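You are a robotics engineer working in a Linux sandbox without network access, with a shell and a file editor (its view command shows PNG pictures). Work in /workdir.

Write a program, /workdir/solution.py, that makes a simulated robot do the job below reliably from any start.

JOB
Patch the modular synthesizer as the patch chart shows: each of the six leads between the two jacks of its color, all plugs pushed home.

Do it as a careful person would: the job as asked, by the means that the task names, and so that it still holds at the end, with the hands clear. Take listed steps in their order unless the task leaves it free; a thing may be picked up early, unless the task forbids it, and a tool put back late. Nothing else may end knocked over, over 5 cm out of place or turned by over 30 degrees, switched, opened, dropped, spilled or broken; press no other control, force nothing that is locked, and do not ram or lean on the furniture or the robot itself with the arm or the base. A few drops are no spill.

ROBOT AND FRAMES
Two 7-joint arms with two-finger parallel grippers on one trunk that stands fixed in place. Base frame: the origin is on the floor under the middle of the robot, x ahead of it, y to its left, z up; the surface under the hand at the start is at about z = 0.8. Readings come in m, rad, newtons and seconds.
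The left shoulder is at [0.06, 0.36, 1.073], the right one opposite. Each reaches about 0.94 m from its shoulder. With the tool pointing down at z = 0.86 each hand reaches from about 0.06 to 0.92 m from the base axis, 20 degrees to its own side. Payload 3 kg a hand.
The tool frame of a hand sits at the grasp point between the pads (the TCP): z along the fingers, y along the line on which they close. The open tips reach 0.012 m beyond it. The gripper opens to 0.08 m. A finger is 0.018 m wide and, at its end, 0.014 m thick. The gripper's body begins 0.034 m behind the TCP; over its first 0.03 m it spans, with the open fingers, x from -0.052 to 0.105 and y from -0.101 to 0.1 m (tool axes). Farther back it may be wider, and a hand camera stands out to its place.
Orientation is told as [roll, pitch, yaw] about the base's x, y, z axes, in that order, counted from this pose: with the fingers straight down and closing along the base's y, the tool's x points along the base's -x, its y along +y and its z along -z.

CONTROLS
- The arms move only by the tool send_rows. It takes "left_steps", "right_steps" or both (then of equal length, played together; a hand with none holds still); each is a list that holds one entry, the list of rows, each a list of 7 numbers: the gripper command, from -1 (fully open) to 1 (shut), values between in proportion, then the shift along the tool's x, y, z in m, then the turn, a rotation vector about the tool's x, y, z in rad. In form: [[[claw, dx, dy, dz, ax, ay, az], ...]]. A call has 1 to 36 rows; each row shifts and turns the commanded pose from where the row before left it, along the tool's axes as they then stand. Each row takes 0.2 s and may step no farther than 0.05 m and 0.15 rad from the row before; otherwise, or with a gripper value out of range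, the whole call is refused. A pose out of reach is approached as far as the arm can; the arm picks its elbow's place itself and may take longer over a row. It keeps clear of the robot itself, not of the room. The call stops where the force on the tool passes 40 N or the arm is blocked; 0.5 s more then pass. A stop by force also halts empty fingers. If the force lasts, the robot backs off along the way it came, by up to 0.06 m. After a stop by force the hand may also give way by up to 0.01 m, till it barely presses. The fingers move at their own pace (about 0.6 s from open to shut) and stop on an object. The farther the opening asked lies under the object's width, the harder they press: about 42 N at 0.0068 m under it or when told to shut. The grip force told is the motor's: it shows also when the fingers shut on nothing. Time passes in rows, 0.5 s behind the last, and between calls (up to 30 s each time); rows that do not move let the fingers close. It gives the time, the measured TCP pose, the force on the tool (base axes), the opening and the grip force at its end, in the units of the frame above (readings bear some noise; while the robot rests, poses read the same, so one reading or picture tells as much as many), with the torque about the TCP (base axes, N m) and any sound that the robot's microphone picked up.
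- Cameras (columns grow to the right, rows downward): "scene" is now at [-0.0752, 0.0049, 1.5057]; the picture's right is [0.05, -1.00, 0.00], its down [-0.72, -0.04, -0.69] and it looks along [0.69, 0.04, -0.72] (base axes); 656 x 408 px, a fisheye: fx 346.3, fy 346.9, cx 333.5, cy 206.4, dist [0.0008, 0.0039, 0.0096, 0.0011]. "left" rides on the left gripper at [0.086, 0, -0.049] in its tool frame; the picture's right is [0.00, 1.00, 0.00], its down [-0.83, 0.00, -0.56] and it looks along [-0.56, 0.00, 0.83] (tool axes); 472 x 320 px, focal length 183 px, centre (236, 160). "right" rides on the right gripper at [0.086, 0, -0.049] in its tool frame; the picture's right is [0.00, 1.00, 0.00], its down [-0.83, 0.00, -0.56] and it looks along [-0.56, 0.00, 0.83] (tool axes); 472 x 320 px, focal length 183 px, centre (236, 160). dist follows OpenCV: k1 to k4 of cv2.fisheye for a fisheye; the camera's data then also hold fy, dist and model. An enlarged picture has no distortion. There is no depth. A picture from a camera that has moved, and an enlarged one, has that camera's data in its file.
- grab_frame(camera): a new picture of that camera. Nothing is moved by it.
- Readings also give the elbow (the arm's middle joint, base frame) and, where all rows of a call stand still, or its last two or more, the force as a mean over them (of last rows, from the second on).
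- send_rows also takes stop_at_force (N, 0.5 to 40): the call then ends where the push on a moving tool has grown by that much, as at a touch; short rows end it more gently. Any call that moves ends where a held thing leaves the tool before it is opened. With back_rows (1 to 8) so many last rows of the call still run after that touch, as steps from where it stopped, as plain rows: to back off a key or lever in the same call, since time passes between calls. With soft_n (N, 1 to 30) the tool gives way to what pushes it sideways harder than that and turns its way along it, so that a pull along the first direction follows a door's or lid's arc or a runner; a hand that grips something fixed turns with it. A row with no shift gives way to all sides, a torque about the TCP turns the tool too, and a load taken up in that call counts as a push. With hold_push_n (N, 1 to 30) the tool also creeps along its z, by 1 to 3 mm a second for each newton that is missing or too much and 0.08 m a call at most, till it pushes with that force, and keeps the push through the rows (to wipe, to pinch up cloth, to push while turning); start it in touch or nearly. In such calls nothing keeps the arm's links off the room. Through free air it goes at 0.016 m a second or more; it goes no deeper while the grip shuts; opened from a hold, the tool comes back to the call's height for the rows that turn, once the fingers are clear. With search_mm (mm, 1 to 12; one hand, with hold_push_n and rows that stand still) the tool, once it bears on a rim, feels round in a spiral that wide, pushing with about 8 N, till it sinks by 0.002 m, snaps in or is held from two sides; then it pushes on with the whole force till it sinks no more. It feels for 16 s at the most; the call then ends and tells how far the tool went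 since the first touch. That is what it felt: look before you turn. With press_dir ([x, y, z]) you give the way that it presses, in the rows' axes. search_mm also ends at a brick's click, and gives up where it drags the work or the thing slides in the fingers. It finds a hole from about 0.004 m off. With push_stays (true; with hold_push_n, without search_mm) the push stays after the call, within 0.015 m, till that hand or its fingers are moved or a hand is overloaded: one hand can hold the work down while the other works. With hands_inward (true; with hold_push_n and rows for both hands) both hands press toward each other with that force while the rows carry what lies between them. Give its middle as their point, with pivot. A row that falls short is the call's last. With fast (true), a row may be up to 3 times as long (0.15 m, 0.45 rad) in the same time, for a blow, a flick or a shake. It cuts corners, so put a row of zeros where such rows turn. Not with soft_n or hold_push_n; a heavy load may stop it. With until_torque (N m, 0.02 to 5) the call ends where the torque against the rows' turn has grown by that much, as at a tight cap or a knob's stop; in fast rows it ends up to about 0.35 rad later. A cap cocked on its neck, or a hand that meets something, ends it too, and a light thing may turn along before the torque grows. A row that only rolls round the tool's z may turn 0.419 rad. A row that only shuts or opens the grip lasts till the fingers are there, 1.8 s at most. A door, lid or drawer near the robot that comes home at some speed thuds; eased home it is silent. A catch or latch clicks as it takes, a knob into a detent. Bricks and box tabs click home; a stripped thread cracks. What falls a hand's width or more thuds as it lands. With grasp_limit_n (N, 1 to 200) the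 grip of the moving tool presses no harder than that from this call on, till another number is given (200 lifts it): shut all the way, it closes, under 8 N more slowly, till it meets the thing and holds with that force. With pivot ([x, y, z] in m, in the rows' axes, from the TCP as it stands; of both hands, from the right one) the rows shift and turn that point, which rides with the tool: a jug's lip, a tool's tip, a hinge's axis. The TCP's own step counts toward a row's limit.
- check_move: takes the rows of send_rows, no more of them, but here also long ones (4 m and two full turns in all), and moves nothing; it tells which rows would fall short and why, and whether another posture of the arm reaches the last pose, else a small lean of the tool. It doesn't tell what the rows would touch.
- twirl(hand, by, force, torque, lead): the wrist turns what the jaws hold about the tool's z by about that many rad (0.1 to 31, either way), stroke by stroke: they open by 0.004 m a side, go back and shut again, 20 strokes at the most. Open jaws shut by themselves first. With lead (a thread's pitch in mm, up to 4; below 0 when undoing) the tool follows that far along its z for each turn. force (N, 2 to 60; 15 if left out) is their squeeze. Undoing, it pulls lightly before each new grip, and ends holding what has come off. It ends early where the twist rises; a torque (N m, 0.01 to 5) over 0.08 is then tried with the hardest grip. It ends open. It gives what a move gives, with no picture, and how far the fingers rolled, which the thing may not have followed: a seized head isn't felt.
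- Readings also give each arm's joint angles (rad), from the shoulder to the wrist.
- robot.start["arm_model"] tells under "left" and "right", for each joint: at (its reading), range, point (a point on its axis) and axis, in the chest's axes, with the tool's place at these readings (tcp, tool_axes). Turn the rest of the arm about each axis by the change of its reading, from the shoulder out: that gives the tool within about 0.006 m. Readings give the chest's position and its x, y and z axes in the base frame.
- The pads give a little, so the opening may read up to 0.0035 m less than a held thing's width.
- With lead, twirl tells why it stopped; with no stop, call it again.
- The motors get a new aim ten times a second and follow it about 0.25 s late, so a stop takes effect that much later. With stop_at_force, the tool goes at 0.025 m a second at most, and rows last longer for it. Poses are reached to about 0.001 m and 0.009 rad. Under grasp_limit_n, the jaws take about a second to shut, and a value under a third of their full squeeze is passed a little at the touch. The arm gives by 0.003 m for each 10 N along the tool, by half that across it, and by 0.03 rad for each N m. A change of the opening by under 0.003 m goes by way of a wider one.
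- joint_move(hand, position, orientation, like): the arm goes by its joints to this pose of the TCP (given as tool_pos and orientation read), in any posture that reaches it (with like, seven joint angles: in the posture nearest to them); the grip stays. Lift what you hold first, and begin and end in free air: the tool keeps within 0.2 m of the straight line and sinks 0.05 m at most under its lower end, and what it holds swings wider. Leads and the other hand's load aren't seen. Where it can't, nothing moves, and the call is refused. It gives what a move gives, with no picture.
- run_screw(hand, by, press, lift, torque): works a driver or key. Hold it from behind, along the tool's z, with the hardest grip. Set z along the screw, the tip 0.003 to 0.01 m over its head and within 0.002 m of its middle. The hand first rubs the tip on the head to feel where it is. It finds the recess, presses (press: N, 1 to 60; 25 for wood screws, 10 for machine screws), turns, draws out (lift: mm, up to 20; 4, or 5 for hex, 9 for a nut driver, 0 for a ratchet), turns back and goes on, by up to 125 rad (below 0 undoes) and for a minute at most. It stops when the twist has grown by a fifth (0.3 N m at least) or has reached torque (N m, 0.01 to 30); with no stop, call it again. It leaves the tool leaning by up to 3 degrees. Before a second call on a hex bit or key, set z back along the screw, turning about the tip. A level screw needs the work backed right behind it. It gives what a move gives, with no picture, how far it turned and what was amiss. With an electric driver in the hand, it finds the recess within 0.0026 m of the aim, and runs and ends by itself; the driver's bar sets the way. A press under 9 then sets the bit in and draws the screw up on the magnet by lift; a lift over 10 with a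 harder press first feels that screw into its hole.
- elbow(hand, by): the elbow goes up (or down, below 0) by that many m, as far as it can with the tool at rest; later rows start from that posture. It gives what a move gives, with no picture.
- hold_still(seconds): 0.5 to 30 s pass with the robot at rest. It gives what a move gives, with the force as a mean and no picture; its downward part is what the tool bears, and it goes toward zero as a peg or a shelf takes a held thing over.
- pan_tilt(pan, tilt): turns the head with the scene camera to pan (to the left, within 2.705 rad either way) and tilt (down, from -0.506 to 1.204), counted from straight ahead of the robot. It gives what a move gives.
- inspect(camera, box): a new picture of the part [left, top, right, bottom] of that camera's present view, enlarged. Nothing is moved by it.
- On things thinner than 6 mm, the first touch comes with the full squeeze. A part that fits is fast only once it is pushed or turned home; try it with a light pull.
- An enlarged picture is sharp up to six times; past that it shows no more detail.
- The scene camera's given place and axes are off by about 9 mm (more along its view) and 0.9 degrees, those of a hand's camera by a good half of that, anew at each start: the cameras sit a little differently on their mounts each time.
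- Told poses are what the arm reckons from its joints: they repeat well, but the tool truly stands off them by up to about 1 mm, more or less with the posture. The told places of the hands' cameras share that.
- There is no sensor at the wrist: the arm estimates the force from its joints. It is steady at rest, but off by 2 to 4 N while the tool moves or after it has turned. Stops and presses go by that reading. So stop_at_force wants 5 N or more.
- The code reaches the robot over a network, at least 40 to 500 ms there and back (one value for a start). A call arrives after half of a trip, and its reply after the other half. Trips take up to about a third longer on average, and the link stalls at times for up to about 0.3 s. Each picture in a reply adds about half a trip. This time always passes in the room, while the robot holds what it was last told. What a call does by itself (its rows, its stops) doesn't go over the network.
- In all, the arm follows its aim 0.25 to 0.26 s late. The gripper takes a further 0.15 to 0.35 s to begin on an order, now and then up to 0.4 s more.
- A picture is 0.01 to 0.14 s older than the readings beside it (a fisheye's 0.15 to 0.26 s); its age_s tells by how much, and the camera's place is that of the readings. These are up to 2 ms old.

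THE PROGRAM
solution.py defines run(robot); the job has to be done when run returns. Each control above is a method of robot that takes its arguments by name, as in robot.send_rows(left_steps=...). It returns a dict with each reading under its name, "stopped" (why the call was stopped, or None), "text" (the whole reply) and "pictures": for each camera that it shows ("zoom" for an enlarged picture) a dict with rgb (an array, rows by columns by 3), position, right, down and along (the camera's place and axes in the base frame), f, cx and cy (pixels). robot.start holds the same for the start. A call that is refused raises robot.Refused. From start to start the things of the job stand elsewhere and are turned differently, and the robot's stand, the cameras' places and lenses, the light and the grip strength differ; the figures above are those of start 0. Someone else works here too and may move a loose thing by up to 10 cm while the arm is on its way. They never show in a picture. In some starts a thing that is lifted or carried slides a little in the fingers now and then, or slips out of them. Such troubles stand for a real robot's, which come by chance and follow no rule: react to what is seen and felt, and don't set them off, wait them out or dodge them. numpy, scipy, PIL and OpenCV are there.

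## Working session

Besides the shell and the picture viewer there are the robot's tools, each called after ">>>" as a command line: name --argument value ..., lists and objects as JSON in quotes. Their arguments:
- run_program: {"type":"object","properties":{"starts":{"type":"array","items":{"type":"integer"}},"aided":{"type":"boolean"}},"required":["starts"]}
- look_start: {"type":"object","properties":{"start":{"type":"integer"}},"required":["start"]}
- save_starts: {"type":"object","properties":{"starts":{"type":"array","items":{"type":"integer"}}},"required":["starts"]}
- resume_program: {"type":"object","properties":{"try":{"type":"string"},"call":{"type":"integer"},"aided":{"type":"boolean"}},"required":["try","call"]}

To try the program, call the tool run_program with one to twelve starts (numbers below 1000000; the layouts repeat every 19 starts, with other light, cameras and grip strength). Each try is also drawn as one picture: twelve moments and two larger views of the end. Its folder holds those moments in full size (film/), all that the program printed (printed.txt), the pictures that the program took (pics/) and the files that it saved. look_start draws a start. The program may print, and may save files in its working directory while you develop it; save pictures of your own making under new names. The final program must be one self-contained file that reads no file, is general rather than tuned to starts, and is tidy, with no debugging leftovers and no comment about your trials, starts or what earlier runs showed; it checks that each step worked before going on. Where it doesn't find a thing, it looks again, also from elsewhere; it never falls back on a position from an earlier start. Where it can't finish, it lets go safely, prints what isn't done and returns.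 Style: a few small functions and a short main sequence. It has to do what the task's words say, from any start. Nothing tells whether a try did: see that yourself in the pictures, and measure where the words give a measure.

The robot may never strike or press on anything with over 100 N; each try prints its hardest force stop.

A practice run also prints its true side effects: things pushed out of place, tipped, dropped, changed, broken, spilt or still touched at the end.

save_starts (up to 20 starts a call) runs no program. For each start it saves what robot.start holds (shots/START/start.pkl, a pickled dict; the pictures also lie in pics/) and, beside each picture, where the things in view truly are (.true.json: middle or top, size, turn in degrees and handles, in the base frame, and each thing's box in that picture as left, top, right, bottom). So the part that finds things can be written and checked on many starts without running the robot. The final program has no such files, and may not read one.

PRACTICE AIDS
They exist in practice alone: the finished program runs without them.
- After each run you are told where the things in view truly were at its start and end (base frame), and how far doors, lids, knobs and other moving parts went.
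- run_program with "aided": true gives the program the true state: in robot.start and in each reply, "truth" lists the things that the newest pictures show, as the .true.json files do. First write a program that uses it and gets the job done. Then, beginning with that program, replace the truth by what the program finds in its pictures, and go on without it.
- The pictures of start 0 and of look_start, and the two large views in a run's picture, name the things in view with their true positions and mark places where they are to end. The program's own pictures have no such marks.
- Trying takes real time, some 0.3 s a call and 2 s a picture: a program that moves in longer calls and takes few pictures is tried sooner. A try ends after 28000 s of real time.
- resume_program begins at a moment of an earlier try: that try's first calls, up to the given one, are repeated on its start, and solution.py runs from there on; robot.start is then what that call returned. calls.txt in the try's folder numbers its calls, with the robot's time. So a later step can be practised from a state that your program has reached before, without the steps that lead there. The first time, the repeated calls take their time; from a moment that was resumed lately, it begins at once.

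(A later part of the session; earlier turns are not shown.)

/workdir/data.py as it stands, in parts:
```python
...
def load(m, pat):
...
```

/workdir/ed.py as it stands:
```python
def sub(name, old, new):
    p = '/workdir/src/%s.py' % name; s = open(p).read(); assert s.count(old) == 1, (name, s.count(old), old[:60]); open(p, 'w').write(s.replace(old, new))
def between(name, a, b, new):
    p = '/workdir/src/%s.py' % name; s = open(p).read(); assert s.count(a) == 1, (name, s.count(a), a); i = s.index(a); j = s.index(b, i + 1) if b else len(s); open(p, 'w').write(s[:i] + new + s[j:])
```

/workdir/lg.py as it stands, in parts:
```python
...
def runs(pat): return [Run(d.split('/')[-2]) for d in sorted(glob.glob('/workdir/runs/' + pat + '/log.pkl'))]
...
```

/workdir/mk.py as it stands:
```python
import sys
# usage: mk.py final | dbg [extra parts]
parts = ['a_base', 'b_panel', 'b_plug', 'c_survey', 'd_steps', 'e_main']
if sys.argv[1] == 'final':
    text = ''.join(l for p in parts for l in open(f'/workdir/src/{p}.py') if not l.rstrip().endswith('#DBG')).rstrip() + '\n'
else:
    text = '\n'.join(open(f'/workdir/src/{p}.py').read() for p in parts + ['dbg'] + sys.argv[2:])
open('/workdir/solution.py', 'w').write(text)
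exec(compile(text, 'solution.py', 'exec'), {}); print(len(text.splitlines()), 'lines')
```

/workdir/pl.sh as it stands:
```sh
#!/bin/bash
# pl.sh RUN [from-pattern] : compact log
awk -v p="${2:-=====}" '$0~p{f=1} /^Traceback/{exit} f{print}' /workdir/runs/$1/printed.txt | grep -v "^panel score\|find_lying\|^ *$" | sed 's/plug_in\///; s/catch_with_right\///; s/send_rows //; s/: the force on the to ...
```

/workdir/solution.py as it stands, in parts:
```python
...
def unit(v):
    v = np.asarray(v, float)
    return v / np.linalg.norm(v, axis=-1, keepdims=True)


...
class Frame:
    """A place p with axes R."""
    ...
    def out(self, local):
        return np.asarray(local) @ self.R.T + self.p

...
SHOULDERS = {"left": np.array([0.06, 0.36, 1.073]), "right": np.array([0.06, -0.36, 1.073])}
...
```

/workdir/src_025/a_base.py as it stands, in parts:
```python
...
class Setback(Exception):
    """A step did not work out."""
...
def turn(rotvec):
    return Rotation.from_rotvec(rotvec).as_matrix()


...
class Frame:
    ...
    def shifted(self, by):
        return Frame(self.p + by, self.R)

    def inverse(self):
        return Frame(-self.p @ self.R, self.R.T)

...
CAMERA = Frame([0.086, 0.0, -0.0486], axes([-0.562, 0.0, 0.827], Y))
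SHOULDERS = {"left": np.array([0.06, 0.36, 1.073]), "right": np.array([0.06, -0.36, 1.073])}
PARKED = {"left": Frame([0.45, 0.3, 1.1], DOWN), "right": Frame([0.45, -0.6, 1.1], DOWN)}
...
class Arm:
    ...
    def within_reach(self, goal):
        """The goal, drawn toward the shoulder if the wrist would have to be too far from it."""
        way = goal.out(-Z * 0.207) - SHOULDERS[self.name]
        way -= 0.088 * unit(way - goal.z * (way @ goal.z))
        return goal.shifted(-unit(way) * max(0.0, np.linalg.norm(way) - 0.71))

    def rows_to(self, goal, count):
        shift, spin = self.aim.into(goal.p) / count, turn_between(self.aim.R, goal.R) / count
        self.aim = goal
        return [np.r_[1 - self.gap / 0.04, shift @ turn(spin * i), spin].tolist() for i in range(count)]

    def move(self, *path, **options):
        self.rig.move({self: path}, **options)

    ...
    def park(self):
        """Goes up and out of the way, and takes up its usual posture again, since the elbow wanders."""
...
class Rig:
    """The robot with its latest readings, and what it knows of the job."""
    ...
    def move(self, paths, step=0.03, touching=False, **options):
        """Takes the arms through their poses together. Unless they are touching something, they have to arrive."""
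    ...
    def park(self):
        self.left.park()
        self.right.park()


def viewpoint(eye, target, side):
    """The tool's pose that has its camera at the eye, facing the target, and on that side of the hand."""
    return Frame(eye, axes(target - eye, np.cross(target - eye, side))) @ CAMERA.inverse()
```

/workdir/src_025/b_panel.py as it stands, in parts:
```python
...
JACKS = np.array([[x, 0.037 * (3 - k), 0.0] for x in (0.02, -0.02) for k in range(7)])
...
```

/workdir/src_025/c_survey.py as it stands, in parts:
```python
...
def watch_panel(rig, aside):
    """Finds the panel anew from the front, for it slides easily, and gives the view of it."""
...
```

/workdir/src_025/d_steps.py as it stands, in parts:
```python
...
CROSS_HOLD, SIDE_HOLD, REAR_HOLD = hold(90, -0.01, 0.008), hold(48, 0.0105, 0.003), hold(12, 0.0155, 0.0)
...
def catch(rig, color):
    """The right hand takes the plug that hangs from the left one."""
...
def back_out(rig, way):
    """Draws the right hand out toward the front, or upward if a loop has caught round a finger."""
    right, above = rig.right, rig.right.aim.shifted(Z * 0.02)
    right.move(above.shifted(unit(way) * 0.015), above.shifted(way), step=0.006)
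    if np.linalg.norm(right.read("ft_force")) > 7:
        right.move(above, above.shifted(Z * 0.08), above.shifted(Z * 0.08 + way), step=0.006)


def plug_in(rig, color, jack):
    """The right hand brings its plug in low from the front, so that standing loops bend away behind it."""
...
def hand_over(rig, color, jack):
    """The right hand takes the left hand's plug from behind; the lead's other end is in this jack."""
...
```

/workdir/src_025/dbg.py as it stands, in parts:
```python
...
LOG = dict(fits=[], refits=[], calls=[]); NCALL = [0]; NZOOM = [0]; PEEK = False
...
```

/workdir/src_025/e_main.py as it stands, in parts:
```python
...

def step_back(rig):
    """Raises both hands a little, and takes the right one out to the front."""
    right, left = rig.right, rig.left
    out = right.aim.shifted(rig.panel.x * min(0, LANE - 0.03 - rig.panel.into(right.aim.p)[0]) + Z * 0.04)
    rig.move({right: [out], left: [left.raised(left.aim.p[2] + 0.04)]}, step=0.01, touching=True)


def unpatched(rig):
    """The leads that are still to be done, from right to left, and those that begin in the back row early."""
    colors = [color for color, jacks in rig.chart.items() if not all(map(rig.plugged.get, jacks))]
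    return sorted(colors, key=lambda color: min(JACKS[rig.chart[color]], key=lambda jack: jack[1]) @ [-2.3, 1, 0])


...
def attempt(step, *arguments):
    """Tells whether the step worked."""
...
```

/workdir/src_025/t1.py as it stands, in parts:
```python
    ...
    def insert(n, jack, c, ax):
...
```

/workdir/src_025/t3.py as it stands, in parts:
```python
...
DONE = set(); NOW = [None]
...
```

```bash
cd /workdir && W=230 ./pl.sh 026_start213 "plug_in purple" | head -48; python lg.py c 026_start213 80 104 | cut -c1-250; cat kin.py | head -60
```

```text
-- plug_in purple 6 #82 t 109.5
   marks [10] [-1.6 -0.2  0.7 -1.4]
   fit plug_in purple z26 [-0.8 -0.5 -0.3] [1.3 0.3] [0.91 0.78]
   marks [0, 10] [ 0.4 -0.1  0.4  0.6]
   #95 push_home ['heard: snap']
   pushed [-0.481  0.334 13.915] [ 2.3 -1.2 21.7]
   r [ 0.494 -0.39   0.879] F [1.2, 0.8, -0.1] gap 0.0159 q [-1.9, 1.1, 1.4, 2.8, -2.6, 0.7, 1.7] el [0.05, -0.66, 1.21]
   l [ 0.554 -0.199  0.939] F [-0.3, 0.4, 1.1] gap 0.0108 q [0.3, 0.7, 0.6, 1.7, 0.7, 0.4, -1.5] el [0.29, 0.24, 1.28]
-- hand_over purple 6 #98 t 132.7
   #99 hand_over ["right hand out of reach: row 4 (row 4: the arm would meet the robot's body; short by 0.005 m and"]
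   SHORT by [-0.053 -0.057 -0.004] l [ 0.52  -0.238  0.938] F [0.0, 1.1, 1.0] gap 0.0108 q [0.2, 0.8, 0.7, 1.7, 0.9, 0.4, -1.6] el [0.3, 0.24, 1.25]
   SHORT by [-0.021  0.082  0.059] r [ 0.46  -0.399  0.929] F [-1.5, 0.0, 0.8] gap 0.0237 q [-2.2, 0.8, 1.7, 2.8, -1.6, 0.4, 1.0] el [0.01, -0.58, 1.31]
Setback: a move was cut short (out of reach).
   #100 step_back ["right hand out of reach: row 1 (row 1: the arm would meet the robot's body; short by 0.007 m and"]
-- hand_over purple 6 #100 t 134.8
   #101 hand_over ["right hand out of reach: row 1 (row 1: the arm would meet the robot's body; short by 0.018 m and"]
   SHORT by [-0.044 -0.048 -0.009] l [ 0.511 -0.247  0.943] F [-0.7, 1.4, 1.2] gap 0.0108 q [0.2, 0.8, 0.8, 1.7, 0.9, 0.4, -1.6] el [0.31, 0.24, 1.25]
   SHORT by [-0.021  0.082  0.058] r [ 0.46  -0.399  0.931] F [-0.6, 0.0, 1.3] gap 0.0237 q [-2.2, 0.8, 1.7, 2.8, -1.6, 0.4, 1.0] el [0.01, -0.58, 1.31]
Setback: a move was cut short (out of reach).
   #102 step_back ["right hand out of reach: row 1 (row 1: the arm would meet the robot's body; short by 0.008 m and"]
-- hand_over purple 6 #102 t 136.4
   #103 hand_over ["right hand out of reach: row 1 (row 1: the arm would meet the robot's body; short by 0.018 m and"]
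   SHORT by [-0.037 -0.04  -0.014] l [ 0.503 -0.255  0.948] F [-1.4, 1.4, 1.2] gap 0.0108 q [0.2, 0.8, 0.8, 1.7, 1.0, 0.4, -1.7] el [0.31, 0.25, 1.25]
   SHORT by [-0.021  0.082  0.058] r [ 0.46  -0.399  0.931] F [0.4, 1.6, 2.7] gap 0.0237 q [-2.2, 0.8, 1.7, 2.8, -1.6, 0.4, 1.0] el [0.01, -0.58, 1.31]
Setback: a move was cut short (out of reach).
   #104 step_back ["right hand out of reach: row 1 (row 1: the arm would meet the robot's body; short by 0.008 m and"]
-- hand_over purple 6 #104 t 138.0
   #105 hand_over ["right hand out of reach: row 1 (row 1: the arm would meet the robot's body; short by 0.018 m and"]
   SHORT by [-0.031 -0.033 -0.019] l [ 0.497 -0.262  0.953] F [-0.1, 1.4, 1.2] gap 0.0108 q [0.2, 0.8, 0.9, 1.7, 1.0, 0.4, -1.7] el [0.31, 0.25, 1.25]
   SHORT by [-0.021  0.082  0.058] r [ 0.46  -0.399  0.931] F [-0.6, 0.2, 1.7] gap 0.0237 q [-2.2, 0.8, 1.7, 2.8, -1.6, 0.4, 1.0] el [0.01, -0.58, 1.31]
Setback: a move was cut short (out of reach).
   #106 step_back ["right hand out of reach: row 1 (row 1: the arm would meet the robot's body; short by 0.008 m and"]
   #108 let_go/step_back ["right hand out of reach: row 1 (row 1: the arm would meet the robot's body; short by 0.008 m and"]
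-- check_plugs #108 t 141.4
   #111 check_plugs/park/park ["right hand out of reach: row 1 (row 1: the arm would meet the robot's body; short by 0.033 m and"]
   marks [20] [-0.8 -0.  -0.1  0.9]
   panel [0.571, -0.2844, 0.8395] -3.56
   fit check_plugs purple z30 [-0.   0.   0.2] [0.  1.2] [0.7]
plugged {6: 1}
-- unplug 6 #115 t 154.2
   marks [10] [-1.4 -0.2  0.6 -1.6]
   #123 unplug ['heard: pop']
   r [ 0.498 -0.391  0.906] F [0.4, 0.2, -0.1] gap 0.0106 q [-1.8, 0.7, 1.6, 2.6, -1.2, 0.7, 0.8] el [0.09, -0.57, 1.32]
   l [ 0.553 -0.2    0.94 ] F [-0.7, 0.4, 0.8] gap 0.0198 q [0.8, 0.6, 0.0, 1.7, 1.1, 0.6, -1.7] el [0.24, 0.18, 1.29]
-- hand_back purple #124 t 176.5
   fit hand_back purple z32 [-0.1  1.5 -0.8] [ 0.5 -2. ] [0.59 0.39]
   between -25.8
   r [ 0.435 -0.219  1.159] F [-0.9, 0.5, 2.4] gap 0.0297 q [-1.7, 0.9, 2.2, 2.3, -0.3, 1.3, 0.9] el [0.09, -0.59, 1.3]
80 107.0 catch/take send_ l [0.621 0.024 1.141] F[-1.7, -0.6, -0.9] g0.0108 q[-0.1  0.2  0.6  1.8  0.4  1.  -1.4] r [ 0.617 -0.069  0.938] F[1.0, 0.8, -0.5] g0.06 q[-0.7  1.   1.4  2.2 -2.2  1.1  1.9]
81 108.2 catch/take send_ l [0.621 0.024 1.141] F[-1.3, -0.4, -1.0] g0.0108 q[-0.1  0.2  0.6  1.8  0.4  1.  -1.4] r [ 0.617 -0.069  0.938] F[0.6, 0.8, 0.0] g0.0108 q[-0.7  1.   1.4  2.2 -2.2  1.1  1.9]
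82 109.5 catch send_ l [0.628 0.091 1.079] F[-1.9, -0.7, 0.2] g0.0108 q[-0.3  0.2  0.6  1.9  0.8  1.  -1.8] r [ 0.617 -0.069  0.938] F[0.8, 1.0, 0.7] g0.0108 q[-0.7  1.   1.4  2.2 -2.2  1.1  1.9]
83 113.5 plug_in/carry send_ l [ 0.513 -0.191  0.983] F[-0.7, -0.2, -0.1] g0.0108 q[ 0.3  0.5  0.6  1.9  0.8  0.4 -1.5] r [ 0.495 -0.392  0.933] F[0.6, 1.6, -0.6] g0.0108 q[-2.   1.   1.6  2.8 -2.4  0.7  1.5]
86 115.8 plug_in/carry send_ l [ 0.555 -0.2    0.939] F[-1.3, -1.1, 0.3] g0.0108 q[ 0.3  0.7  0.6  1.7  0.7  0.4 -1.5] r [ 0.495 -0.392  0.895] F[0.8, 0.8, -2.4] g0.0108 q[-1.9  1.   1.4  2.8 -2.5  0.7  1.6]
90 121.5 plug_in send_ l [ 0.555 -0.2    0.939] F[-1.2, 1.2, 1.3] g0.0108 q[ 0.3  0.7  0.6  1.7  0.7  0.4 -1.5] r [ 0.578 -0.399  0.879] F[0.1, 2.0, -0.3] g0.0108 q[-1.6  1.1  1.3  2.5 -2.5  0.7  1.6]
94 124.8 plug_in/push_home send_ l [ 0.555 -0.2    0.939] F[-0.8, 0.3, 1.9] g0.0108 q[ 0.3  0.7  0.6  1.7  0.7  0.4 -1.5] r [ 0.579 -0.397  0.867] F[1.5, -0.6, 3.1] g0.0108 q[-1.6  1.1  1.3  2.5 -2.6  0.7  1.6]
95 126.4 plug_in/push_home send_ l [ 0.555 -0.2    0.94 ] F[-0.9, 0.2, 2.0] g0.0108 q[ 0.3  0.7  0.6  1.7  0.7  0.4 -1.5] r [ 0.579 -0.397  0.86 ] F[2.3, -1.2, 21.7] g0.0108 q[-1.6  1.1  1.3  2.5 -2.6  0.7  1.6]
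96 127.2 plug_in/push_home send_ l [ 0.555 -0.2    0.939] F[-1.0, 0.4, 2.0] g0.0108 q[ 0.3  0.7  0.6  1.7  0.7  0.4 -1.5] r [ 0.579 -0.397  0.86 ] F[0.7, 0.0, 4.6] g0.0108 q[-1.6  1.1  1.3  2.5 -2.6  0.7  1.6]
97 128.7 plug_in send_ l [ 0.555 -0.2    0.939] F[-0.9, 0.2, 2.2] g0.0108 q[ 0.3  0.7  0.6  1.7  0.7  0.4 -1.5] r [ 0.579 -0.397  0.86 ] F[-0.4, 0.6, 0.1] g0.0159 q[-1.6  1.1  1.3  2.5 -2.6  0.7  1.6]
98 132.7 plug_in/back_out send_ l [ 0.555 -0.2    0.939] F[-0.3, 0.4, 1.1] g0.0108 q[ 0.3  0.7  0.6  1.7  0.7  0.4 -1.5] r [ 0.493 -0.391  0.879] F[1.2, 0.8, -0.1] g0.0159 q[-1.9  1.1  1.4  2.8 -2.6  0.7  1.7]
99 134.1 hand_over send_ l [ 0.521 -0.238  0.938] F[0.0, 1.1, 1.0] g0.0108 q[ 0.2  0.8  0.7  1.7  0.9  0.4 -1.6] r [ 0.459 -0.4    0.93 ] F[-1.5, 0.0, 0.8] g0.0237 q[-2.2  0.8  1.7  2.8 -1.6  0.4  1. ]
100 134.8 step_back send_ l [ 0.519 -0.239  0.945] F[-1.5, 1.5, 1.0] g0.0108 q[ 0.2  0.8  0.8  1.7  0.9  0.4 -1.6] r [ 0.459 -0.4    0.931] F[-1.0, 0.2, 2.1] g0.0237 q[-2.2  0.8  1.7  2.8 -1.6  0.4  1. ]
101 135.7 hand_over send_ l [ 0.512 -0.247  0.943] F[-0.7, 1.4, 1.2] g0.0108 q[ 0.2  0.8  0.8  1.7  0.9  0.4 -1.6] r [ 0.459 -0.4    0.931] F[-0.6, 0.0, 1.3] g0.0237 q[-2.2  0.8  1.7  2.8 -1.6  0.4  1. ]
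102 136.4 step_back send_ l [ 0.511 -0.247  0.951] F[-0.3, 0.7, -1.2] g0.0108 q[ 0.2  0.8  0.8  1.7  0.9  0.4 -1.6] r [ 0.459 -0.4    0.931] F[0.3, -0.4, 1.4] g0.0237 q[-2.2  0.8  1.7  2.8 -1.6  0.4  1. ]
103 137.2 hand_over send_ l [ 0.504 -0.255  0.948] F[-1.4, 1.4, 1.2] g0.0108 q[ 0.2  0.8  0.8  1.7  1.   0.4 -1.7] r [ 0.459 -0.4    0.931] F[0.4, 1.6, 2.7] g0.0237 q[-2.2  0.8  1.7  2.8 -1.6  0.4  1. ]
104 138.0 step_back send_ l [ 0.504 -0.255  0.956] F[-1.0, 1.3, -0.1] g0.0108 q[ 0.2  0.8  0.8  1.7  1.   0.4 -1.6] r [ 0.459 -0.4    0.931] F[0.9, 0.4, 1.3] g0.0237 q[-2.2  0.8  1.7  2.8 -1.6  0.4  1. ]
import pickle, numpy as np
from data import build
m = build('a_base')
np.set_printoptions(precision=2, suppress=True, linewidth=220)
S = pickle.load(open('/workdir/shots/0/start.pkl', 'rb'))
def rot(a, t):
    K = np.array([[0, -a[2], a[1]], [a[2], 0, -a[0]], [-a[1], a[0], 0]]); return np.eye(3) + np.sin(t) * K + (1 - np.cos(t)) * K @ K
class Kin:
    def __init__(s, hand):
        M = S['arm_model'][hand]; s.at, s.range, s.point, s.axis, s.tcp = (np.array(M[k]) for k in ('at', 'range', 'point', 'axis', 'tcp')); s.R = np.array(M['tool_axes']).T
        s.axis = m.unit(s.axis); s.point = s.point + [0, 0, 1.073]; s.tcp = s.tcp + [0, 0, 1.073]
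    def fk(s, q):
        R, t = np.eye(3), np.zeros(3); P, A = [], []
        for p, a, d in zip(s.point, s.axis, q - s.at):
            P.append(R @ p + t); A.append(R @ a); r = rot(a, d); t = R @ (p - r @ p) + t; R = R @ r
        P, A = np.array(P), np.array(A); tcp = R @ s.tcp + t
        return tcp, R @ s.R, np.r_[np.cross(A, tcp - P).T, A.T], P
    def ik(s, q, F, n=30):
        q = np.array(q, float)
        for _ in range(n):
            p, R, J, P = s.fk(q); E = F.R @ R.T
            e = np.r_[F.p - p, 0.5 * np.array([E[2, 1] - E[1, 2], E[0, 2] - E[2, 0], E[1, 0] - E[0, 1]])]
            if abs(e).max() < 1e-4 and np.trace(E) > 2: return q
            d = J.T @ np.linalg.solve(J @ J.T + 1e-4 * np.eye(6), e); q += d / max(1, abs(d).max() / 0.3)
    def margin(s, q): return np.minimum(q - s.range[:, 0], s.range[:, 1] - q)
    def manifold(s, q, F, step=0.1):
        out = [q]
        for sign in (1, -1):
            c = q.copy(); last = None
            for _ in range(150):
                n = np.linalg.svd(s.fk(c)[2])[2][-1]; n = n * (sign * np.sign(n[np.argmax(abs(n))]) if last is None else np.sign(n @ last)); last = n
                c = s.ik(c + step * n, F)
                if c is None or s.margin(c).min() < 0: break
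                out = out + [c] if sign > 0 else [c] + out
        return out
    def follow(s, q, A, B, n=20):
        out = []
        for t in np.linspace(0, 1, n + 1)[1:]:
            q = s.ik(q, m.Frame(A.p + t * (B.p - A.p), A.R @ m.turn(t * m.turn_between(A.R, B.R)))); out.append(q)
        return out
def lean(p, deg, yaw=0):
    a = np.radians(deg); return m.Frame(p, m.turn(m.Z * np.radians(yaw)) @ m.axes([np.sin(a), 0, -np.cos(a)], -m.X))
```

```bash
cd /workdir && cat > my/near.py <<'E'
import sys; sys.path.insert(0,'/workdir')
from lg import *
import solution as m, collections
def wd(c,h='right'):
    R=m.Rotation.from_euler('xyz',c[h+'_orientation']).as_matrix()@m.DOWN; g=m.Frame(c[h+'_tool_pos'],R)
    way=g.out(-m.Z*0.207)-m.SHOULDERS[h]; d0=np.linalg.norm(way); way-=0.088*m.unit(way-g.z*(way@g.z)); return d0,np.linalg.norm(way)
D=collections.defaultdict(list)
for pat in sys.argv[1:]:
  for r in runs(pat):
    for c in r.log['calls']:
        if c['control']=='send_rows':
            for h in ('left','right'): D[h[0]+' '+c['where']].append((c[h+'_joint angles'][3],*np.round(wd(c,h),3).tolist(),r.name,c['n'],'body' in c['text']))
for w,L in sorted(D.items(),key=lambda kv:-max(kv[1])[0])[:16]: print(w,sorted(L)[-1],sorted(L)[-min(len(L),8)][:4],sum(l[-1] for l in L))
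E
python my/near.py '023*' '026*' '019*'; python - <<'E'
import pickle,json,glob,numpy as np
S=pickle.load(open('/workdir/shots/0/start.pkl','rb')); print(S['arm_model']['right']['range'])
E
grep -h "^   panel \[" runs/023*/printed.txt runs/026*/printed.txt runs/019*/printed.txt | awk '{printf "%.2f %.2f %.0f\n", substr($2,2), $3, $5}' | sort -u | tr '\n' ';'; grep -h "out of reach" runs/023*/printed.txt runs/019*/printed.txt | sed 's/#[0-9]* //; s/row [0-9]*//g; s/short by.*//' | cut -c1-150 | sort | uniq -c
```

```text
r step_back (2.869, 0.315, 0.231, '026_start213', 258, False) (2.403, 0.492, 0.405, '023_start154') 4
r check_plugs/park/park (2.817, 0.308, 0.227, '026_start213', 111, True) (2.663, 0.38, 0.293, '023_start184') 1
r hand_over (2.817, 0.308, 0.227, '026_start213', 105, True) (2.599, 0.421, 0.342, '026_start213') 5
r let_go/step_back (2.817, 0.308, 0.227, '026_start213', 108, True) (2.667, 0.381, 0.294, '023_start145') 1
r let_go (2.817, 0.308, 0.227, '026_start213', 107, False) (2.817, 0.308, 0.227, '026_start213') 0
r survey/look_at_chart (2.812, 0.363, 0.277, '023_start184', 25, False) (2.745, 0.382, 0.295, '019_start27') 0
r plug_in/carry (2.808, 0.282, 0.234, '026_start213', 320, False) (2.786, 0.284, 0.234, '026_start213') 0
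r plug_in/back_out (2.794, 0.283, 0.253, '026_start213', 335, False) (2.761, 0.308, 0.265, '019_start23') 0
r park/park (2.71, 0.367, 0.279, '019_start23', 205, False) (2.625, 0.393, 0.306, '019_start24') 0
r catch (2.656, 0.356, 0.293, '023_start184', 225, False) (2.555, 0.385, 0.326, '023_start184') 0
r plug_in (2.655, 0.329, 0.293, '026_start213', 327, False) (2.627, 0.336, 0.304, '019_start23') 0
r survey/sight_jacks (2.653, 0.423, 0.336, '019_start23', 19, False) (2.571, 0.449, 0.361, '019_start24') 0
r plug_in/push_home (2.644, 0.331, 0.302, '026_start213', 333, False) (2.63, 0.354, 0.311, '023_start154') 0
r unplug/back_out (2.625, 0.398, 0.311, '026_start213', 124, False) (2.311, 0.502, 0.414, '023_start154') 0
r unplug/carry (2.621, 0.404, 0.316, '026_start213', 116, False) (2.398, 0.484, 0.396, '023_start154') 0
r check_plugs/watch_panel (2.571, 0.425, 0.34, '026_start213', 596, False) (2.527, 0.437, 0.351, '023_start184') 0
[[-2.86234, 2.86234], [-1.72788, 1.72788], [-2.86234, 2.86234], [0.10472, 3.03687], [-2.86234, 2.86234], [-0.57596, 3.12414], [-3.64774, 2.07694]]
0.57 -0.28 -4;0.57 -0.29 -4;0.58 -0.17 -5;0.58 -0.24 0;0.58 -0.24 1;0.58 -0.26 -3;0.58 -0.28 -3;0.58 -0.34 7;0.59 -0.23 -0;0.59 -0.23 -1;0.59 -0.23 0;0.59 -0.27 -3;0.59 -0.27 2;0.59 -0.28 -3;0.61 -0.33 -0;0.62 -0.25 -2;0.62 -0.33 1;0.65 -0.21 1;0.67 -0.32 -2;0.67 -0.39 -2;0.68 -0.34 -6;0.69 -0.39 2;
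```

```bash
cd /workdir && cat > src/t5.py <<'E'
def run(robot):
    global see_plug, track_panel, push_home, take
    rig = Rig(robot)
    see_plug = lambda arms, color, guess, *a: guess
    track_panel = lambda *a: None
    def push_home(rig, mouth): rig.right.move(mouth.shifted(-Z * 0.014) @ rig.right.grasp.inverse()); return True
    def take(arm, plug, grasp, via):
        goal = plug @ grasp.inverse(); arm.move(goal @ Frame(via), goal); arm.grasp = grasp
    log = []
    for px, py, yaw, jack in CASES:
        rig.panel = Frame([px, py, 0.84], turn(Z * np.radians(yaw))); rig.plugged = {}; rig.left.grasp = CROSS_HOLD; rig.left.gap = 0.011
        n = len(LOG['calls']); rig.park()
        def go():
            for aside in (0.02,):
                rig.right.move(viewpoint(rig.panel.out([-0.17, aside, 0.2]), rig.panel.out(Y * aside / 2), -X))
            catch(rig, 'red'); plug_in(rig, 'red', jack); hand_over(rig, 'red', jack)
        ok = attempt(go)
        q = {}
        for c in LOG['calls'][n + 4:]:
            if c['control'] == 'send_rows': q[c['where']] = max(q.get(c['where'], 0), c['right_joint angles'][3])
        log.append(f"CASE {px} {py} {yaw} {jack} {ok} {'' if ok else LOG['calls'][-1]['where']} " + ' '.join('%s %.2f' % (k[-8:], v) for k, v in q.items() if v > 2.6))
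    rig.park()
    print('\n'.join(log))
CASES = [(x, y, a, j) for x in (0.571, 0.555, 0.54) for y, a, j in ((-0.285, -4, 6), (-0.23, -4, 13), (-0.35, -4, 13), (-0.17, -5, 6))]
E
python mk.py dbg t5
```

```text
1080 lines
```

>>> run_program --starts '[6]' --aided true

```text
start 6: the program ran to its end; ended at 506 s after 230 calls; force stops 0; side effects: none; picture: runs/027_start6/film.png
truly, at the start (base frame, m): green patch lead middle [0.635, -0.05, 0.803]; green plug middle [0.634, 0.089, 0.806], turned 178.0 degrees; green plug middle [0.625, -0.189, 0.806], turned 178.0 degrees; orange patch lead middle [0.691, -0.044, 0.803]; orange plug middle [0.691, 0.096, 0.806], turned 178.0 degrees; orange plug middle [0.68, -0.183, 0.806], turned 178.0 degrees; red patch lead middle [0.731, -0.038, 0.803]; red plug middle [0.722, 0.102, 0.806], turned -178.0 degrees; red plug middle [0.73, -0.177, 0.806], turned -178.0 degrees; purple patch lead middle [0.765, 0.004, 0.803]; purple plug middle [0.762, 0.144, 0.806], turned 179.0 degrees; purple plug middle [0.759, -0.135, 0.806], turned 179.0 degrees; yellow patch lead middle [0.8, -0.028, 0.803]; yellow plug middle [0.798, 0.112, 0.806], turned 179.0 degrees; yellow plug middle [0.792, -0.167, 0.806], turned 179.0 degrees; blue patch lead middle [0.86, 0.002, 0.803]
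truly, at the end (base frame, m): green patch lead middle [0.635, -0.05, 0.803]; green plug middle [0.634, 0.089, 0.806], turned 178.0 degrees; green plug middle [0.625, -0.189, 0.806], turned 178.0 degrees; orange patch lead middle [0.691, -0.044, 0.803]; orange plug middle [0.691, 0.096, 0.806], turned 178.0 degrees; orange plug middle [0.68, -0.183, 0.806], turned 178.0 degrees; red patch lead middle [0.731, -0.038, 0.803]; red plug middle [0.722, 0.102, 0.806], turned -178.0 degrees; red plug middle [0.73, -0.177, 0.806], turned -178.0 degrees; purple patch lead middle [0.765, 0.004, 0.803]; purple plug middle [0.762, 0.144, 0.806], turned 179.0 degrees; purple plug middle [0.759, -0.135, 0.806], turned 179.0 degrees; yellow patch lead middle [0.8, -0.028, 0.803]; yellow plug middle [0.798, 0.112, 0.806], turned 179.0 degrees; yellow plug middle [0.792, -0.167, 0.806], turned 179.0 degrees; blue patch lead middle [0.86, 0.002, 0.803]
02  0.936] F [-2.4, 1.2, -1.1] gap 0.0114 q [0.6, 0.7, 0.4, 1.6, 1.3, 0.5, -1.8] el [0.26, 0.18, 1.26]
   SHORT by [-0.014  0.1    0.049] r [ 0.425 -0.454  0.94 ] F [-1.3, 1.9, 0.3] gap 0.0239 q [-2.8, 0.0, 2.2, 2.5, -2.4, -0.4, 2.1] el [0.12, -0.41, 1.39]
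Setback: a move was cut short (out of reach).
   #217 park/park send_rows ['right hand out of reach, approached as far as the arm can: row 1 (row 1: joint 1, 7 at its end (1 is at the shoulder); short by 0.']
-- catch red #219 t 481.6
   r [0.586 0.048 0.941] F [-2.6, 0.5, -1.4] gap 0.0598 q [-0.3, 1.0, 1.3, 2.0, -2.0, 1.3, 1.9] el [0.34, -0.38, 1.24]
   l [0.601 0.206 1.08 ] F [-3.1, 1.0, -1.6] gap 0.0114 q [0.3, 0.1, -0.3, 2.1, 0.9, 1.2, -2.0] el [0.16, 0.35, 1.38]
-- plug_in red 6 #225 t 492.5
   #226 go/plug_in/carry send_rows ["right hand out of reach, approached as far as the arm can: row 17 (row 17: the arm would meet the robot's body; short by 0.019 m a"]
   SHORT by [-0.002 -0.018  0.   ] r [ 0.464 -0.257  0.935] F [-3.7, 0.4, -0.5] gap 0.0598 q [-1.6, 1.5, 1.6, 3.0, -2.4, 1.4, 1.5] el [0.12, -0.68, 1.08]
   SHORT by [0.001 0.    0.   ] l [ 0.482 -0.076  0.985] F [-3.5, 1.0, -3.1] gap 0.0114 q [0.7, 0.2, 0.1, 2.2, 1.2, 0.6, -1.9] el [0.16, 0.27, 1.37]
Setback: a move was cut short (out of reach).
   #229 park/park send_rows ["right hand out of reach, approached as far as the arm can: row 1 (row 1: the arm would meet the robot's body; short by 0.032 m and"]
CASE 0.571 -0.285 -4 6 True  in/carry 2.80 back_out 2.76 and_over 2.62
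CASE 0.571 -0.23 -4 13 True  in/carry 2.81 /plug_in 2.65 ush_home 2.64 back_out 2.79 and_over 2.61
CASE 0.571 -0.35 -4 13 True  in/carry 2.73 back_out 2.69
CASE 0.571 -0.17 -5 6 True  in/carry 2.81 back_out 2.79
CASE 0.555 -0.285 -4 6 False go/hand_over in/carry 2.84 back_out 2.81 and_over 2.81
CASE 0.555 -0.23 -4 13 False go/hand_over in/carry 2.86 /plug_in 2.70 ush_home 2.69 back_out 2.84 and_over 2.84
CASE 0.555 -0.35 -4 13 False go/hand_over in/carry 2.77 /plug_in 2.62 ush_home 2.61 back_out 2.74
CASE 0.555 -0.17 -5 6 False go/hand_over in/carry 2.86 back_out 2.84 and_over 2.85
CASE 0.54 -0.285 -4 6 False go/hand_over in/carry 2.94 /plug_in 2.64 ush_home 2.63 back_out 2.89 and_over 2.64
CASE 0.54 -0.23 -4 13 False go/hand_over in/carry 3.00 /plug_in 2.79 ush_home 2.77 back_out 2.92 and_over 2.94
CASE 0.54 -0.35 -4 13 False go/hand_over go 2.61 go/catch 2.63 in/carry 2.81 /plug_in 2.65 ush_home 2.64 back_out 2.78
CASE 0.54 -0.17 -5 6 False go/plug_in/carry in/carry 2.95
```

```bash
cd /workdir && cat > /tmp/e3.py <<'E'
import sys; sys.path.insert(0,'/workdir')
from ed import *
sub('a_base','''    def rows_to(self, goal, count):
''','''    def steepened(self, goal, room):
        """The goal, with the fingers turned downward till the wrist has about this much room from the shoulder."""
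        missing = room - np.linalg.norm(goal.out(WRIST) - SHOULDERS[self.name])
        return Frame(goal.p, turn(Y * max(0.0, missing) / 0.16) @ goal.R)

    def rows_to(self, goal, count):
''')
sub('a_base','''goal.out(-Z * 0.207)''','''goal.out(WRIST)''')
sub('a_base','''SHOULDERS = {''','''WRIST = -Z * 0.207
SHOULDERS = {''')
sub('d_steps','''    right.move(above.shifted(unit(way) * 0.015), above.shifted(way), step=0.006)
''','''    right.move(above.shifted(unit(way) * 0.015), right.steepened(above.shifted(way), 0.35), step=0.006)
''')
E
python /tmp/e3.py; sed -i 's/^CASES = .*/CASES = [(x, y, a, j) for x in (0.571, 0.555, 0.54) for y, a, j in ((-0.285, -4, 6), (-0.23, -4, 13), (-0.35, -4, 13), (-0.4, -6, 6), (-0.17, -5, 6))]/; s/^    print(.\\n..join(log))/    print("=" * 1400); print("\\n".join(log))/' src/t5.py; python mk.py dbg t5
```

```text
1086 lines
```

>>> run_program --starts '[6]' --aided true

```text
start 6: the program ran to its end; ended at 709 s after 325 calls; force stops 0; side effects: none; picture: runs/028_start6/film.png
truly, at the start (base frame, m): green patch lead middle [0.635, -0.05, 0.803]; green plug middle [0.634, 0.089, 0.806], turned 178.0 degrees; green plug middle [0.625, -0.189, 0.806], turned 178.0 degrees; orange patch lead middle [0.691, -0.044, 0.803]; orange plug middle [0.691, 0.096, 0.806], turned 178.0 degrees; orange plug middle [0.68, -0.183, 0.806], turned 178.0 degrees; red patch lead middle [0.731, -0.038, 0.803]; red plug middle [0.722, 0.102, 0.806], turned -178.0 degrees; red plug middle [0.73, -0.177, 0.806], turned -178.0 degrees; purple patch lead middle [0.765, 0.004, 0.803]; purple plug middle [0.762, 0.144, 0.806], turned 179.0 degrees; purple plug middle [0.759, -0.135, 0.806], turned 179.0 degrees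; yellow patch lead middle [0.8, -0.028, 0.803]; yellow plug middle [0.798, 0.112, 0.806], turned 179.0 degrees; yellow plug middle [0.792, -0.167, 0.806], turned 179.0 degrees; blue patch lead middle [0.86, 0.002, 0.803]
truly, at the end (base frame, m): green patch lead middle [0.635, -0.05, 0.803]; green plug middle [0.634, 0.089, 0.806], turned 178.0 degrees; green plug middle [0.625, -0.189, 0.806], turned 178.0 degrees; orange patch lead middle [0.691, -0.044, 0.803]; orange plug middle [0.691, 0.096, 0.806], turned 178.0 degrees; orange plug middle [0.68, -0.183, 0.806], turned 178.0 degrees; red patch lead middle [0.731, -0.038, 0.803]; red plug middle [0.722, 0.102, 0.806], turned -178.0 degrees; red plug middle [0.73, -0.177, 0.806], turned -178.0 degrees; purple patch lead middle [0.765, 0.004, 0.803]; purple plug middle [0.762, 0.144, 0.806], turned 179.0 degrees; purple plug middle [0.759, -0.135, 0.806], turned 179.0 degrees; yellow patch lead middle [0.8, -0.028, 0.803]; yellow plug middle [0.798, 0.112, 0.806], turned 179.0 degrees; yellow plug middle [0.792, -0.167, 0.806], turned 179.0 degrees; blue patch lead middle [0.86, 0.002, 0.803]
=========================================================================================================================================================================================================================================================================================================================================================================================================================================================================================================================================================================================================================================================================================================================================================================================================================================================================================================================================================================================================================================================================================================================================================================================================================================================================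==============================================================================
CASE 0.571 -0.285 -4 6 True  in/carry 2.80 back_out 2.68
CASE 0.571 -0.23 -4 13 True  in/carry 2.81 /plug_in 2.65 ush_home 2.64 back_out 2.69
CASE 0.571 -0.35 -4 13 True  in/carry 2.73 back_out 2.65
CASE 0.571 -0.4 -6 6 True  go/catch 2.60 in/carry 2.69 back_out 2.63
CASE 0.571 -0.17 -5 6 True  in/carry 2.81 back_out 2.70
CASE 0.555 -0.285 -4 6 True  in/carry 2.84 back_out 2.71 and_over 2.64
CASE 0.555 -0.23 -4 13 True  in/carry 2.86 /plug_in 2.70 ush_home 2.69 back_out 2.71 and_over 2.63
CASE 0.555 -0.35 -4 13 True  in/carry 2.77 /plug_in 2.61 ush_home 2.60 back_out 2.69 and_over 2.63
CASE 0.555 -0.4 -6 6 True  go/catch 2.65 in/carry 2.73 back_out 2.66
CASE 0.555 -0.17 -5 6 True  in/carry 2.86 back_out 2.72 and_over 2.61
CASE 0.54 -0.285 -4 6 True  in/carry 2.94 /plug_in 2.64 ush_home 2.63 back_out 2.73 and_over 2.66
CASE 0.54 -0.23 -4 13 True  in/carry 2.98 /plug_in 2.79 ush_home 2.77 back_out 2.73 and_over 2.65
CASE 0.54 -0.35 -4 13 True  go 2.61 go/catch 2.63 in/carry 2.81 /plug_in 2.66 ush_home 2.64 back_out 2.72 and_over 2.67
CASE 0.54 -0.4 -6 6 True  go 2.62 go/catch 2.69 in/carry 2.75 back_out 2.69 and_over 2.62
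CASE 0.54 -0.17 -5 6 False go/plug_in/carry in/carry 3.03
```

```bash
cd /workdir && cat src/t3.py; cat > /tmp/e4.py <<'E'
import sys; sys.path.insert(0,'/workdir')
from ed import *
sub('e_main','''            step_back(rig)
            if rig.right.holding:
                if not rig.left.holding:
                    rig.left.park()
                watch_panel(rig, JACKS[rig.chart[color], 1].mean())
''','''            regroup(rig, color)
''')
sub('e_main','''def unpatched(rig):
''','''def regroup(rig, color):
    """After a setback, empty hands start afresh, and a hand with a plug to set finds the panel anew."""
    step_back(rig)
    for arm in (rig.left, rig.right):
        if not arm.holding:
            arm.park()
    if rig.right.holding:
        watch_panel(rig, JACKS[rig.chart[color], 1].mean())


def unpatched(rig):
''')
E
python /tmp/e4.py; cat > src/t6.py <<'E'
# every lead meets one made-up setback in a different step
_see = see_plug; DONE = set()
PLAN = dict(purple=['hand_over'], orange=['catch', 'hand_over'], blue=['pick_up', 'hand_over'], yellow=['pick_up', 'plug_in'], green=['catch', 'hand_over'], red=['pick_up', 'catch', 'hand_over'])
def see_plug(arms, color, guess, spread, *a):
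    step = sys._getframe(1).f_code.co_name
    if step in PLAN[color] and (color, step) not in DONE and spread[0] < 0.01:
        DONE.add((color, step)); raise Setback('made up in ' + step)
    return _see(arms, color, guess, spread, *a)
E
python mk.py dbg t6
```

```text
FAULTS = ['right2', 'moved', 'left_ho', 'panel1', 'left1', 'panel2']
ORDER = ['purple', 'orange', 'blue', 'yellow', 'green', 'red']
DONE = set(); NOW = [None]
def due(rig, kind):
    k = int(round(rig.robot.start['left_tool_pos'][0] * 1e4))
    if NOW[0] and FAULTS[(ORDER.index(NOW[0]) + k) % len(FAULTS)] == kind and NOW[0] not in DONE:
        DONE.add(NOW[0]); print('FAULT', kind, NOW[0]); return True
def drop(arm):
    arm.grip(0.035); arm.rig.call('hold_still', seconds=1.5); arm.grip(0); print('   gap', arm.read('finger_gap'))
    raise Setback('injected')
_adv = advance
def advance(rig, color):
    NOW[0] = color; _adv(rig, color)
_carry = carry
def carry(rig, jack):
    if rig.right.holding and due(rig, 'panel1' if rig.left.holding else 'panel2'):
        rig.panel = rig.panel.shifted(np.array([-0.04, 0.06, 0]) if jack % 2 else np.array([-0.02, -0.037, 0]))
    _carry(rig, jack)
    if rig.right.holding:
        if rig.left.holding:
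            if due(rig, 'left1'): drop(rig.left)
            if due(rig, 'right1'): drop(rig.right)
        elif due(rig, 'right2'): drop(rig.right)
_ho = hand_over
def hand_over(rig, color, jack):
    if due(rig, 'left_ho'): drop(rig.left)
    _ho(rig, color, jack)
_catch = catch; STUCK = [0]
def catch(rig, color):
    if due(rig, 'left_catch'):
        rig.left.move(from_left(rig, STATION + [0, 0.09, 0.212], 60)); drop(rig.left)
    if due(rig, 'lay'): STUCK[0] = 4
    if STUCK[0]:
        STUCK[0] -= 1; raise Setback('injected')
    _catch(rig, color)
_push = push_home
def push_home(rig, mouth):
    home = _push(rig, mouth)
    if not rig.left.holding and due(rig, 'high') or rig.left.holding and due(rig, 'high1'):
        rig.right.move(rig.right.aim.shifted(Z * 0.006), touching=True)
    return home
_flp = find_lying_plug
def find_lying_plug(rig, color):
    plug = _flp(rig, color)
    return plug.shifted(np.array([0.0, -0.05, 0])) if due(rig, 'moved') else plug
1076 lines
```

>>> run_program --starts '[213,6,2,13]' --aided true

```text
start 213: the program ran to its end; ended at 909 s after 619 calls; force stops 0; side effects: none; picture: runs/029_start213/film.png
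truly, at the start (base frame, m): green patch lead middle [0.546, 0.071, 0.803]; green plug middle [0.554, 0.211, 0.806], turned 175.0 degrees; green plug middle [0.528, -0.067, 0.806], turned 175.0 degrees; orange patch lead middle [0.589, 0.075, 0.803]; orange plug middle [0.591, 0.215, 0.806], turned 177.0 degrees; orange plug middle [0.577, -0.064, 0.806], turned 177.0 degrees; red patch lead middle [0.624, 0.037, 0.803]; red plug middle [0.627, 0.176, 0.806], turned 177.0 degrees; red plug middle [0.61, -0.102, 0.806], turned 177.0 degrees; purple patch lead middle [0.661, 0.072, 0.803]; purple plug middle [0.657, 0.212, 0.806], turned 179.0 degrees; purple plug middle [0.654, -0.067, 0.806], turned 179.0 degrees; yellow patch lead middle [0.695, 0.079, 0.803]; yellow plug middle [0.696, 0.219, 0.806], turned 178.0 degrees; yellow plug middle [0.685, -0.06, 0.806], turned 178.0 degrees; blue patch lead middle [0.771, 0.115, 0.803]
truly, at the end (base frame, m): green patch lead middle [0.593, -0.293, 0.909]; green plug middle [0.593, -0.249, 0.851], turned 176.0 degrees; green plug middle [0.55, -0.284, 0.851], turned 178.0 degrees; orange patch lead middle [0.584, -0.402, 0.913]; orange plug middle [0.586, -0.36, 0.851], turned 177.0 degrees; orange plug middle [0.543, -0.395, 0.851], turned 176.0 degrees; red patch lead middle [0.572, -0.22, 0.927]; red plug middle [0.598, -0.176, 0.851], turned 138.0 degrees; red plug middle [0.553, -0.247, 0.851], turned 176.0 degrees; purple patch lead middle [0.59, -0.362, 0.915]; purple plug middle [0.548, -0.321, 0.851], turned 177.0 degrees; purple plug middle [0.583, -0.397, 0.851], turned 180.0 degrees; yellow patch lead middle [0.601, -0.2, 0.918]; yellow plug middle [0.557, -0.173, 0.851], turned 180.0 degrees; yellow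 plug middle [0.595, -0.213, 0.851], turned 178.0 degrees; blue patch lead middle [0.568, -0.36, 0.924]
========================================================================================================================================================================================================================================================================================================================================================================================================================================================================================================================================================================================================================================================================================================================================================================================================================================================================================================================================================================================================================================================================================================================================================================================================================================================================================================================================================================================================================================================================================================================================================================================================================================================================================================================================================================================================================================================================================================================================================================================================================================================================================================================================================================================================================================================================================================================================================================================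=======================================================================================================================================================================================
END t 909.4 home 12

start 6: the program ran to its end; ended at 949 s after 624 calls; force stops 0; side effects: none; picture: runs/029_start6/film.png
truly, at the start (base frame, m): green patch lead middle [0.635, -0.05, 0.803]; green plug middle [0.634, 0.089, 0.806], turned 178.0 degrees; green plug middle [0.625, -0.189, 0.806], turned 178.0 degrees; orange patch lead middle [0.691, -0.044, 0.803]; orange plug middle [0.691, 0.096, 0.806], turned 178.0 degrees; orange plug middle [0.68, -0.183, 0.806], turned 178.0 degrees; red patch lead middle [0.731, -0.038, 0.803]; red plug middle [0.722, 0.102, 0.806], turned -178.0 degrees; red plug middle [0.73, -0.177, 0.806], turned -178.0 degrees; purple patch lead middle [0.765, 0.004, 0.803]; purple plug middle [0.762, 0.144, 0.806], turned 179.0 degrees; purple plug middle [0.759, -0.135, 0.806], turned 179.0 degrees; yellow patch lead middle [0.8, -0.028, 0.803]; yellow plug middle [0.798, 0.112, 0.806], turned 179.0 degrees; yellow plug middle [0.792, -0.167, 0.806], turned 179.0 degrees; blue patch lead middle [0.86, 0.002, 0.803]
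truly, at the end (base frame, m): green patch lead middle [0.714, -0.398, 0.909]; green plug middle [0.71, -0.354, 0.851], turned -178.0 degrees; green plug middle [0.671, -0.392, 0.851], turned -174.0 degrees; orange patch lead middle [0.717, -0.508, 0.91]; orange plug middle [0.714, -0.465, 0.851], turned -177.0 degrees; orange plug middle [0.676, -0.503, 0.851], turned -179.0 degrees; red patch lead middle [0.686, -0.328, 0.926]; red plug middle [0.707, -0.28, 0.851], turned 149.0 degrees; red plug middle [0.67, -0.355, 0.851], turned -178.0 degrees; purple patch lead middle [0.72, -0.465, 0.916]; purple plug middle [0.673, -0.429, 0.851], turned -171.0 degrees; purple plug middle [0.716, -0.502, 0.851], turned -179.0 degrees; yellow patch lead middle [0.714, -0.302, 0.916]; yellow plug middle [0.667, -0.282, 0.851], turned -176.0 degrees; yellow plug middle [0.709, -0.317, 0.851], turned -179.0 degrees; blue patch lead middle [0.697, -0.465, 0.925]
========================================================================================================================================================================================================================================================================================================================================================================================================================================================================================================================================================================================================================================================================================================================================================================================================================================================================================================================================================================================================================================================================================================================================================================================================================================================================================================================================================================================================================================================================================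=======================================================================================================================================================================================================================================================================================================================================================================================================================================================================================================================================================================================================================================================================================================================================================================================================================================================================================================================================================================================================================================================================================
END t 949.3 home 12

start 2: the program ran to its end; ended at 1042 s after 618 calls; force stops 0; side effects: none; picture: runs/029_start2/film.png
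truly, at the start (base frame, m): green patch lead middle [0.555, 0.186, 0.803]; green plug middle [0.547, 0.325, 0.806], turned -179.0 degrees; green plug middle [0.553, 0.046, 0.806], turned -179.0 degrees; orange patch lead middle [0.593, 0.179, 0.803]; orange plug middle [0.588, 0.318, 0.806], turned 180.0 degrees; orange plug middle [0.588, 0.039, 0.806], turned 180.0 degrees; red patch lead middle [0.629, 0.185, 0.803]; red plug middle [0.624, 0.324, 0.806], turned 180.0 degrees; red plug middle [0.624, 0.045, 0.806], turned 180.0 degrees; purple patch lead middle [0.665, 0.179, 0.803]; purple plug middle [0.66, 0.318, 0.806], turned 180.0 degrees; purple plug middle [0.66, 0.039, 0.806], turned 180.0 degrees; yellow patch lead middle [0.696, 0.16, 0.803]; yellow plug middle [0.694, 0.299, 0.806], turned 179.0 degrees; yellow plug middle [0.688, 0.02, 0.806], turned 179.0 degrees; blue patch lead middle [0.752, 0.22, 0.803]
truly, at the end (base frame, m): green patch lead middle [0.602, -0.176, 0.911]; green plug middle [0.605, -0.133, 0.851], turned 175.0 degrees; green plug middle [0.561, -0.167, 0.851], turned 179.0 degrees; orange patch lead middle [0.592, -0.287, 0.912]; orange plug middle [0.594, -0.244, 0.851], turned 176.0 degrees; orange plug middle [0.551, -0.277, 0.851], turned 175.0 degrees; red patch lead middle [0.584, -0.105, 0.926]; red plug middle [0.611, -0.06, 0.851], turned 134.0 degrees; red plug middle [0.565, -0.13, 0.851], turned 178.0 degrees; purple patch lead middle [0.601, -0.243, 0.911]; purple plug middle [0.558, -0.203, 0.851], turned 174.0 degrees; purple plug middle [0.591, -0.281, 0.851], turned -175.0 degrees; yellow patch lead middle [0.614, -0.087, 0.917]; yellow plug middle [0.571, -0.056, 0.851], turned -179.0 degrees; yellow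 plug middle [0.608, -0.097, 0.851], turned 175.0 degrees; blue patch lead middle [0.578, -0.247, 0.921]
=======================================================================================================================================================================================================================================================================================================================================================================================================================================================================================================================================================================================================================================================================================================================================================================================================================================================================================================================================================================================================================================================================================================================================================================================================================================================================================================================================================================================================================================================================================================================================================================================================================================================================================================================================================================================================================================================================================================================================================================================================================================================================================================================================================================================================================================================================================================================================================================================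=======================================================================================================================================================================================
END t 1042.0 home 12

start 13: the program ran to its end; ended at 1246 s after 617 calls; force stops 0; side effects: none; picture: runs/029_start13/film.png
truly, at the start (base frame, m): green patch lead middle [0.537, 0.001, 0.803]; green plug middle [0.535, 0.14, 0.806], turned 179.0 degrees; green plug middle [0.529, -0.139, 0.806], turned 179.0 degrees; orange patch lead middle [0.575, 0.02, 0.803]; orange plug middle [0.575, 0.16, 0.806], turned 178.0 degrees; orange plug middle [0.565, -0.119, 0.806], turned 178.0 degrees; red patch lead middle [0.62, 0.05, 0.803]; red plug middle [0.622, 0.189, 0.806], turned 177.0 degrees; red plug middle [0.608, -0.089, 0.806], turned 177.0 degrees; purple patch lead middle [0.665, 0.044, 0.803]; purple plug middle [0.658, 0.184, 0.806], turned -180.0 degrees; purple plug middle [0.661, -0.095, 0.806], turned -180.0 degrees; yellow patch lead middle [0.698, 0.036, 0.803]; yellow plug middle [0.696, 0.175, 0.806], turned 179.0 degrees; yellow plug middle [0.69, -0.103, 0.806], turned 179.0 degrees; blue patch lead middle [0.739, 0.047, 0.803]
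truly, at the end (base frame, m): green patch lead middle [0.6, -0.339, 0.914]; green plug middle [0.594, -0.297, 0.851], turned -171.0 degrees; green plug middle [0.559, -0.339, 0.851], turned -174.0 degrees; orange patch lead middle [0.614, -0.45, 0.912]; orange plug middle [0.607, -0.407, 0.851], turned -173.0 degrees; orange plug middle [0.572, -0.449, 0.851], turned -171.0 degrees; red patch lead middle [0.568, -0.274, 0.926]; red plug middle [0.585, -0.224, 0.851], turned 146.0 degrees; red plug middle [0.554, -0.302, 0.851], turned -168.0 degrees; purple patch lead middle [0.615, -0.405, 0.91]; purple plug middle [0.563, -0.375, 0.851], turned -169.0 degrees; purple plug middle [0.612, -0.444, 0.851], turned -173.0 degrees; yellow patch lead middle [0.594, -0.248, 0.916]; yellow plug middle [0.545, -0.229, 0.851], turned -168.0 degrees; yellow plug middle [0.59, -0.261, 0.851], turned -174.0 degrees; blue patch lead middle [0.59, -0.415, 0.921]
=========================================================================================================================================================================================================================================================================================================================================================================================================================================================================================================================================================================================================================================================================================================================================================================================================================================================================================================================================================================================================================================================================================================================================================================================================================================================================================================================================================================================================================================================================================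=====================================================================================================================================================================================================================================================================================================================================================================================================================================================================================================================================================================================================================================================================================================================================================================================================================================================================================================================================================================================================================================================================================
END t 1245.2 home 12
```

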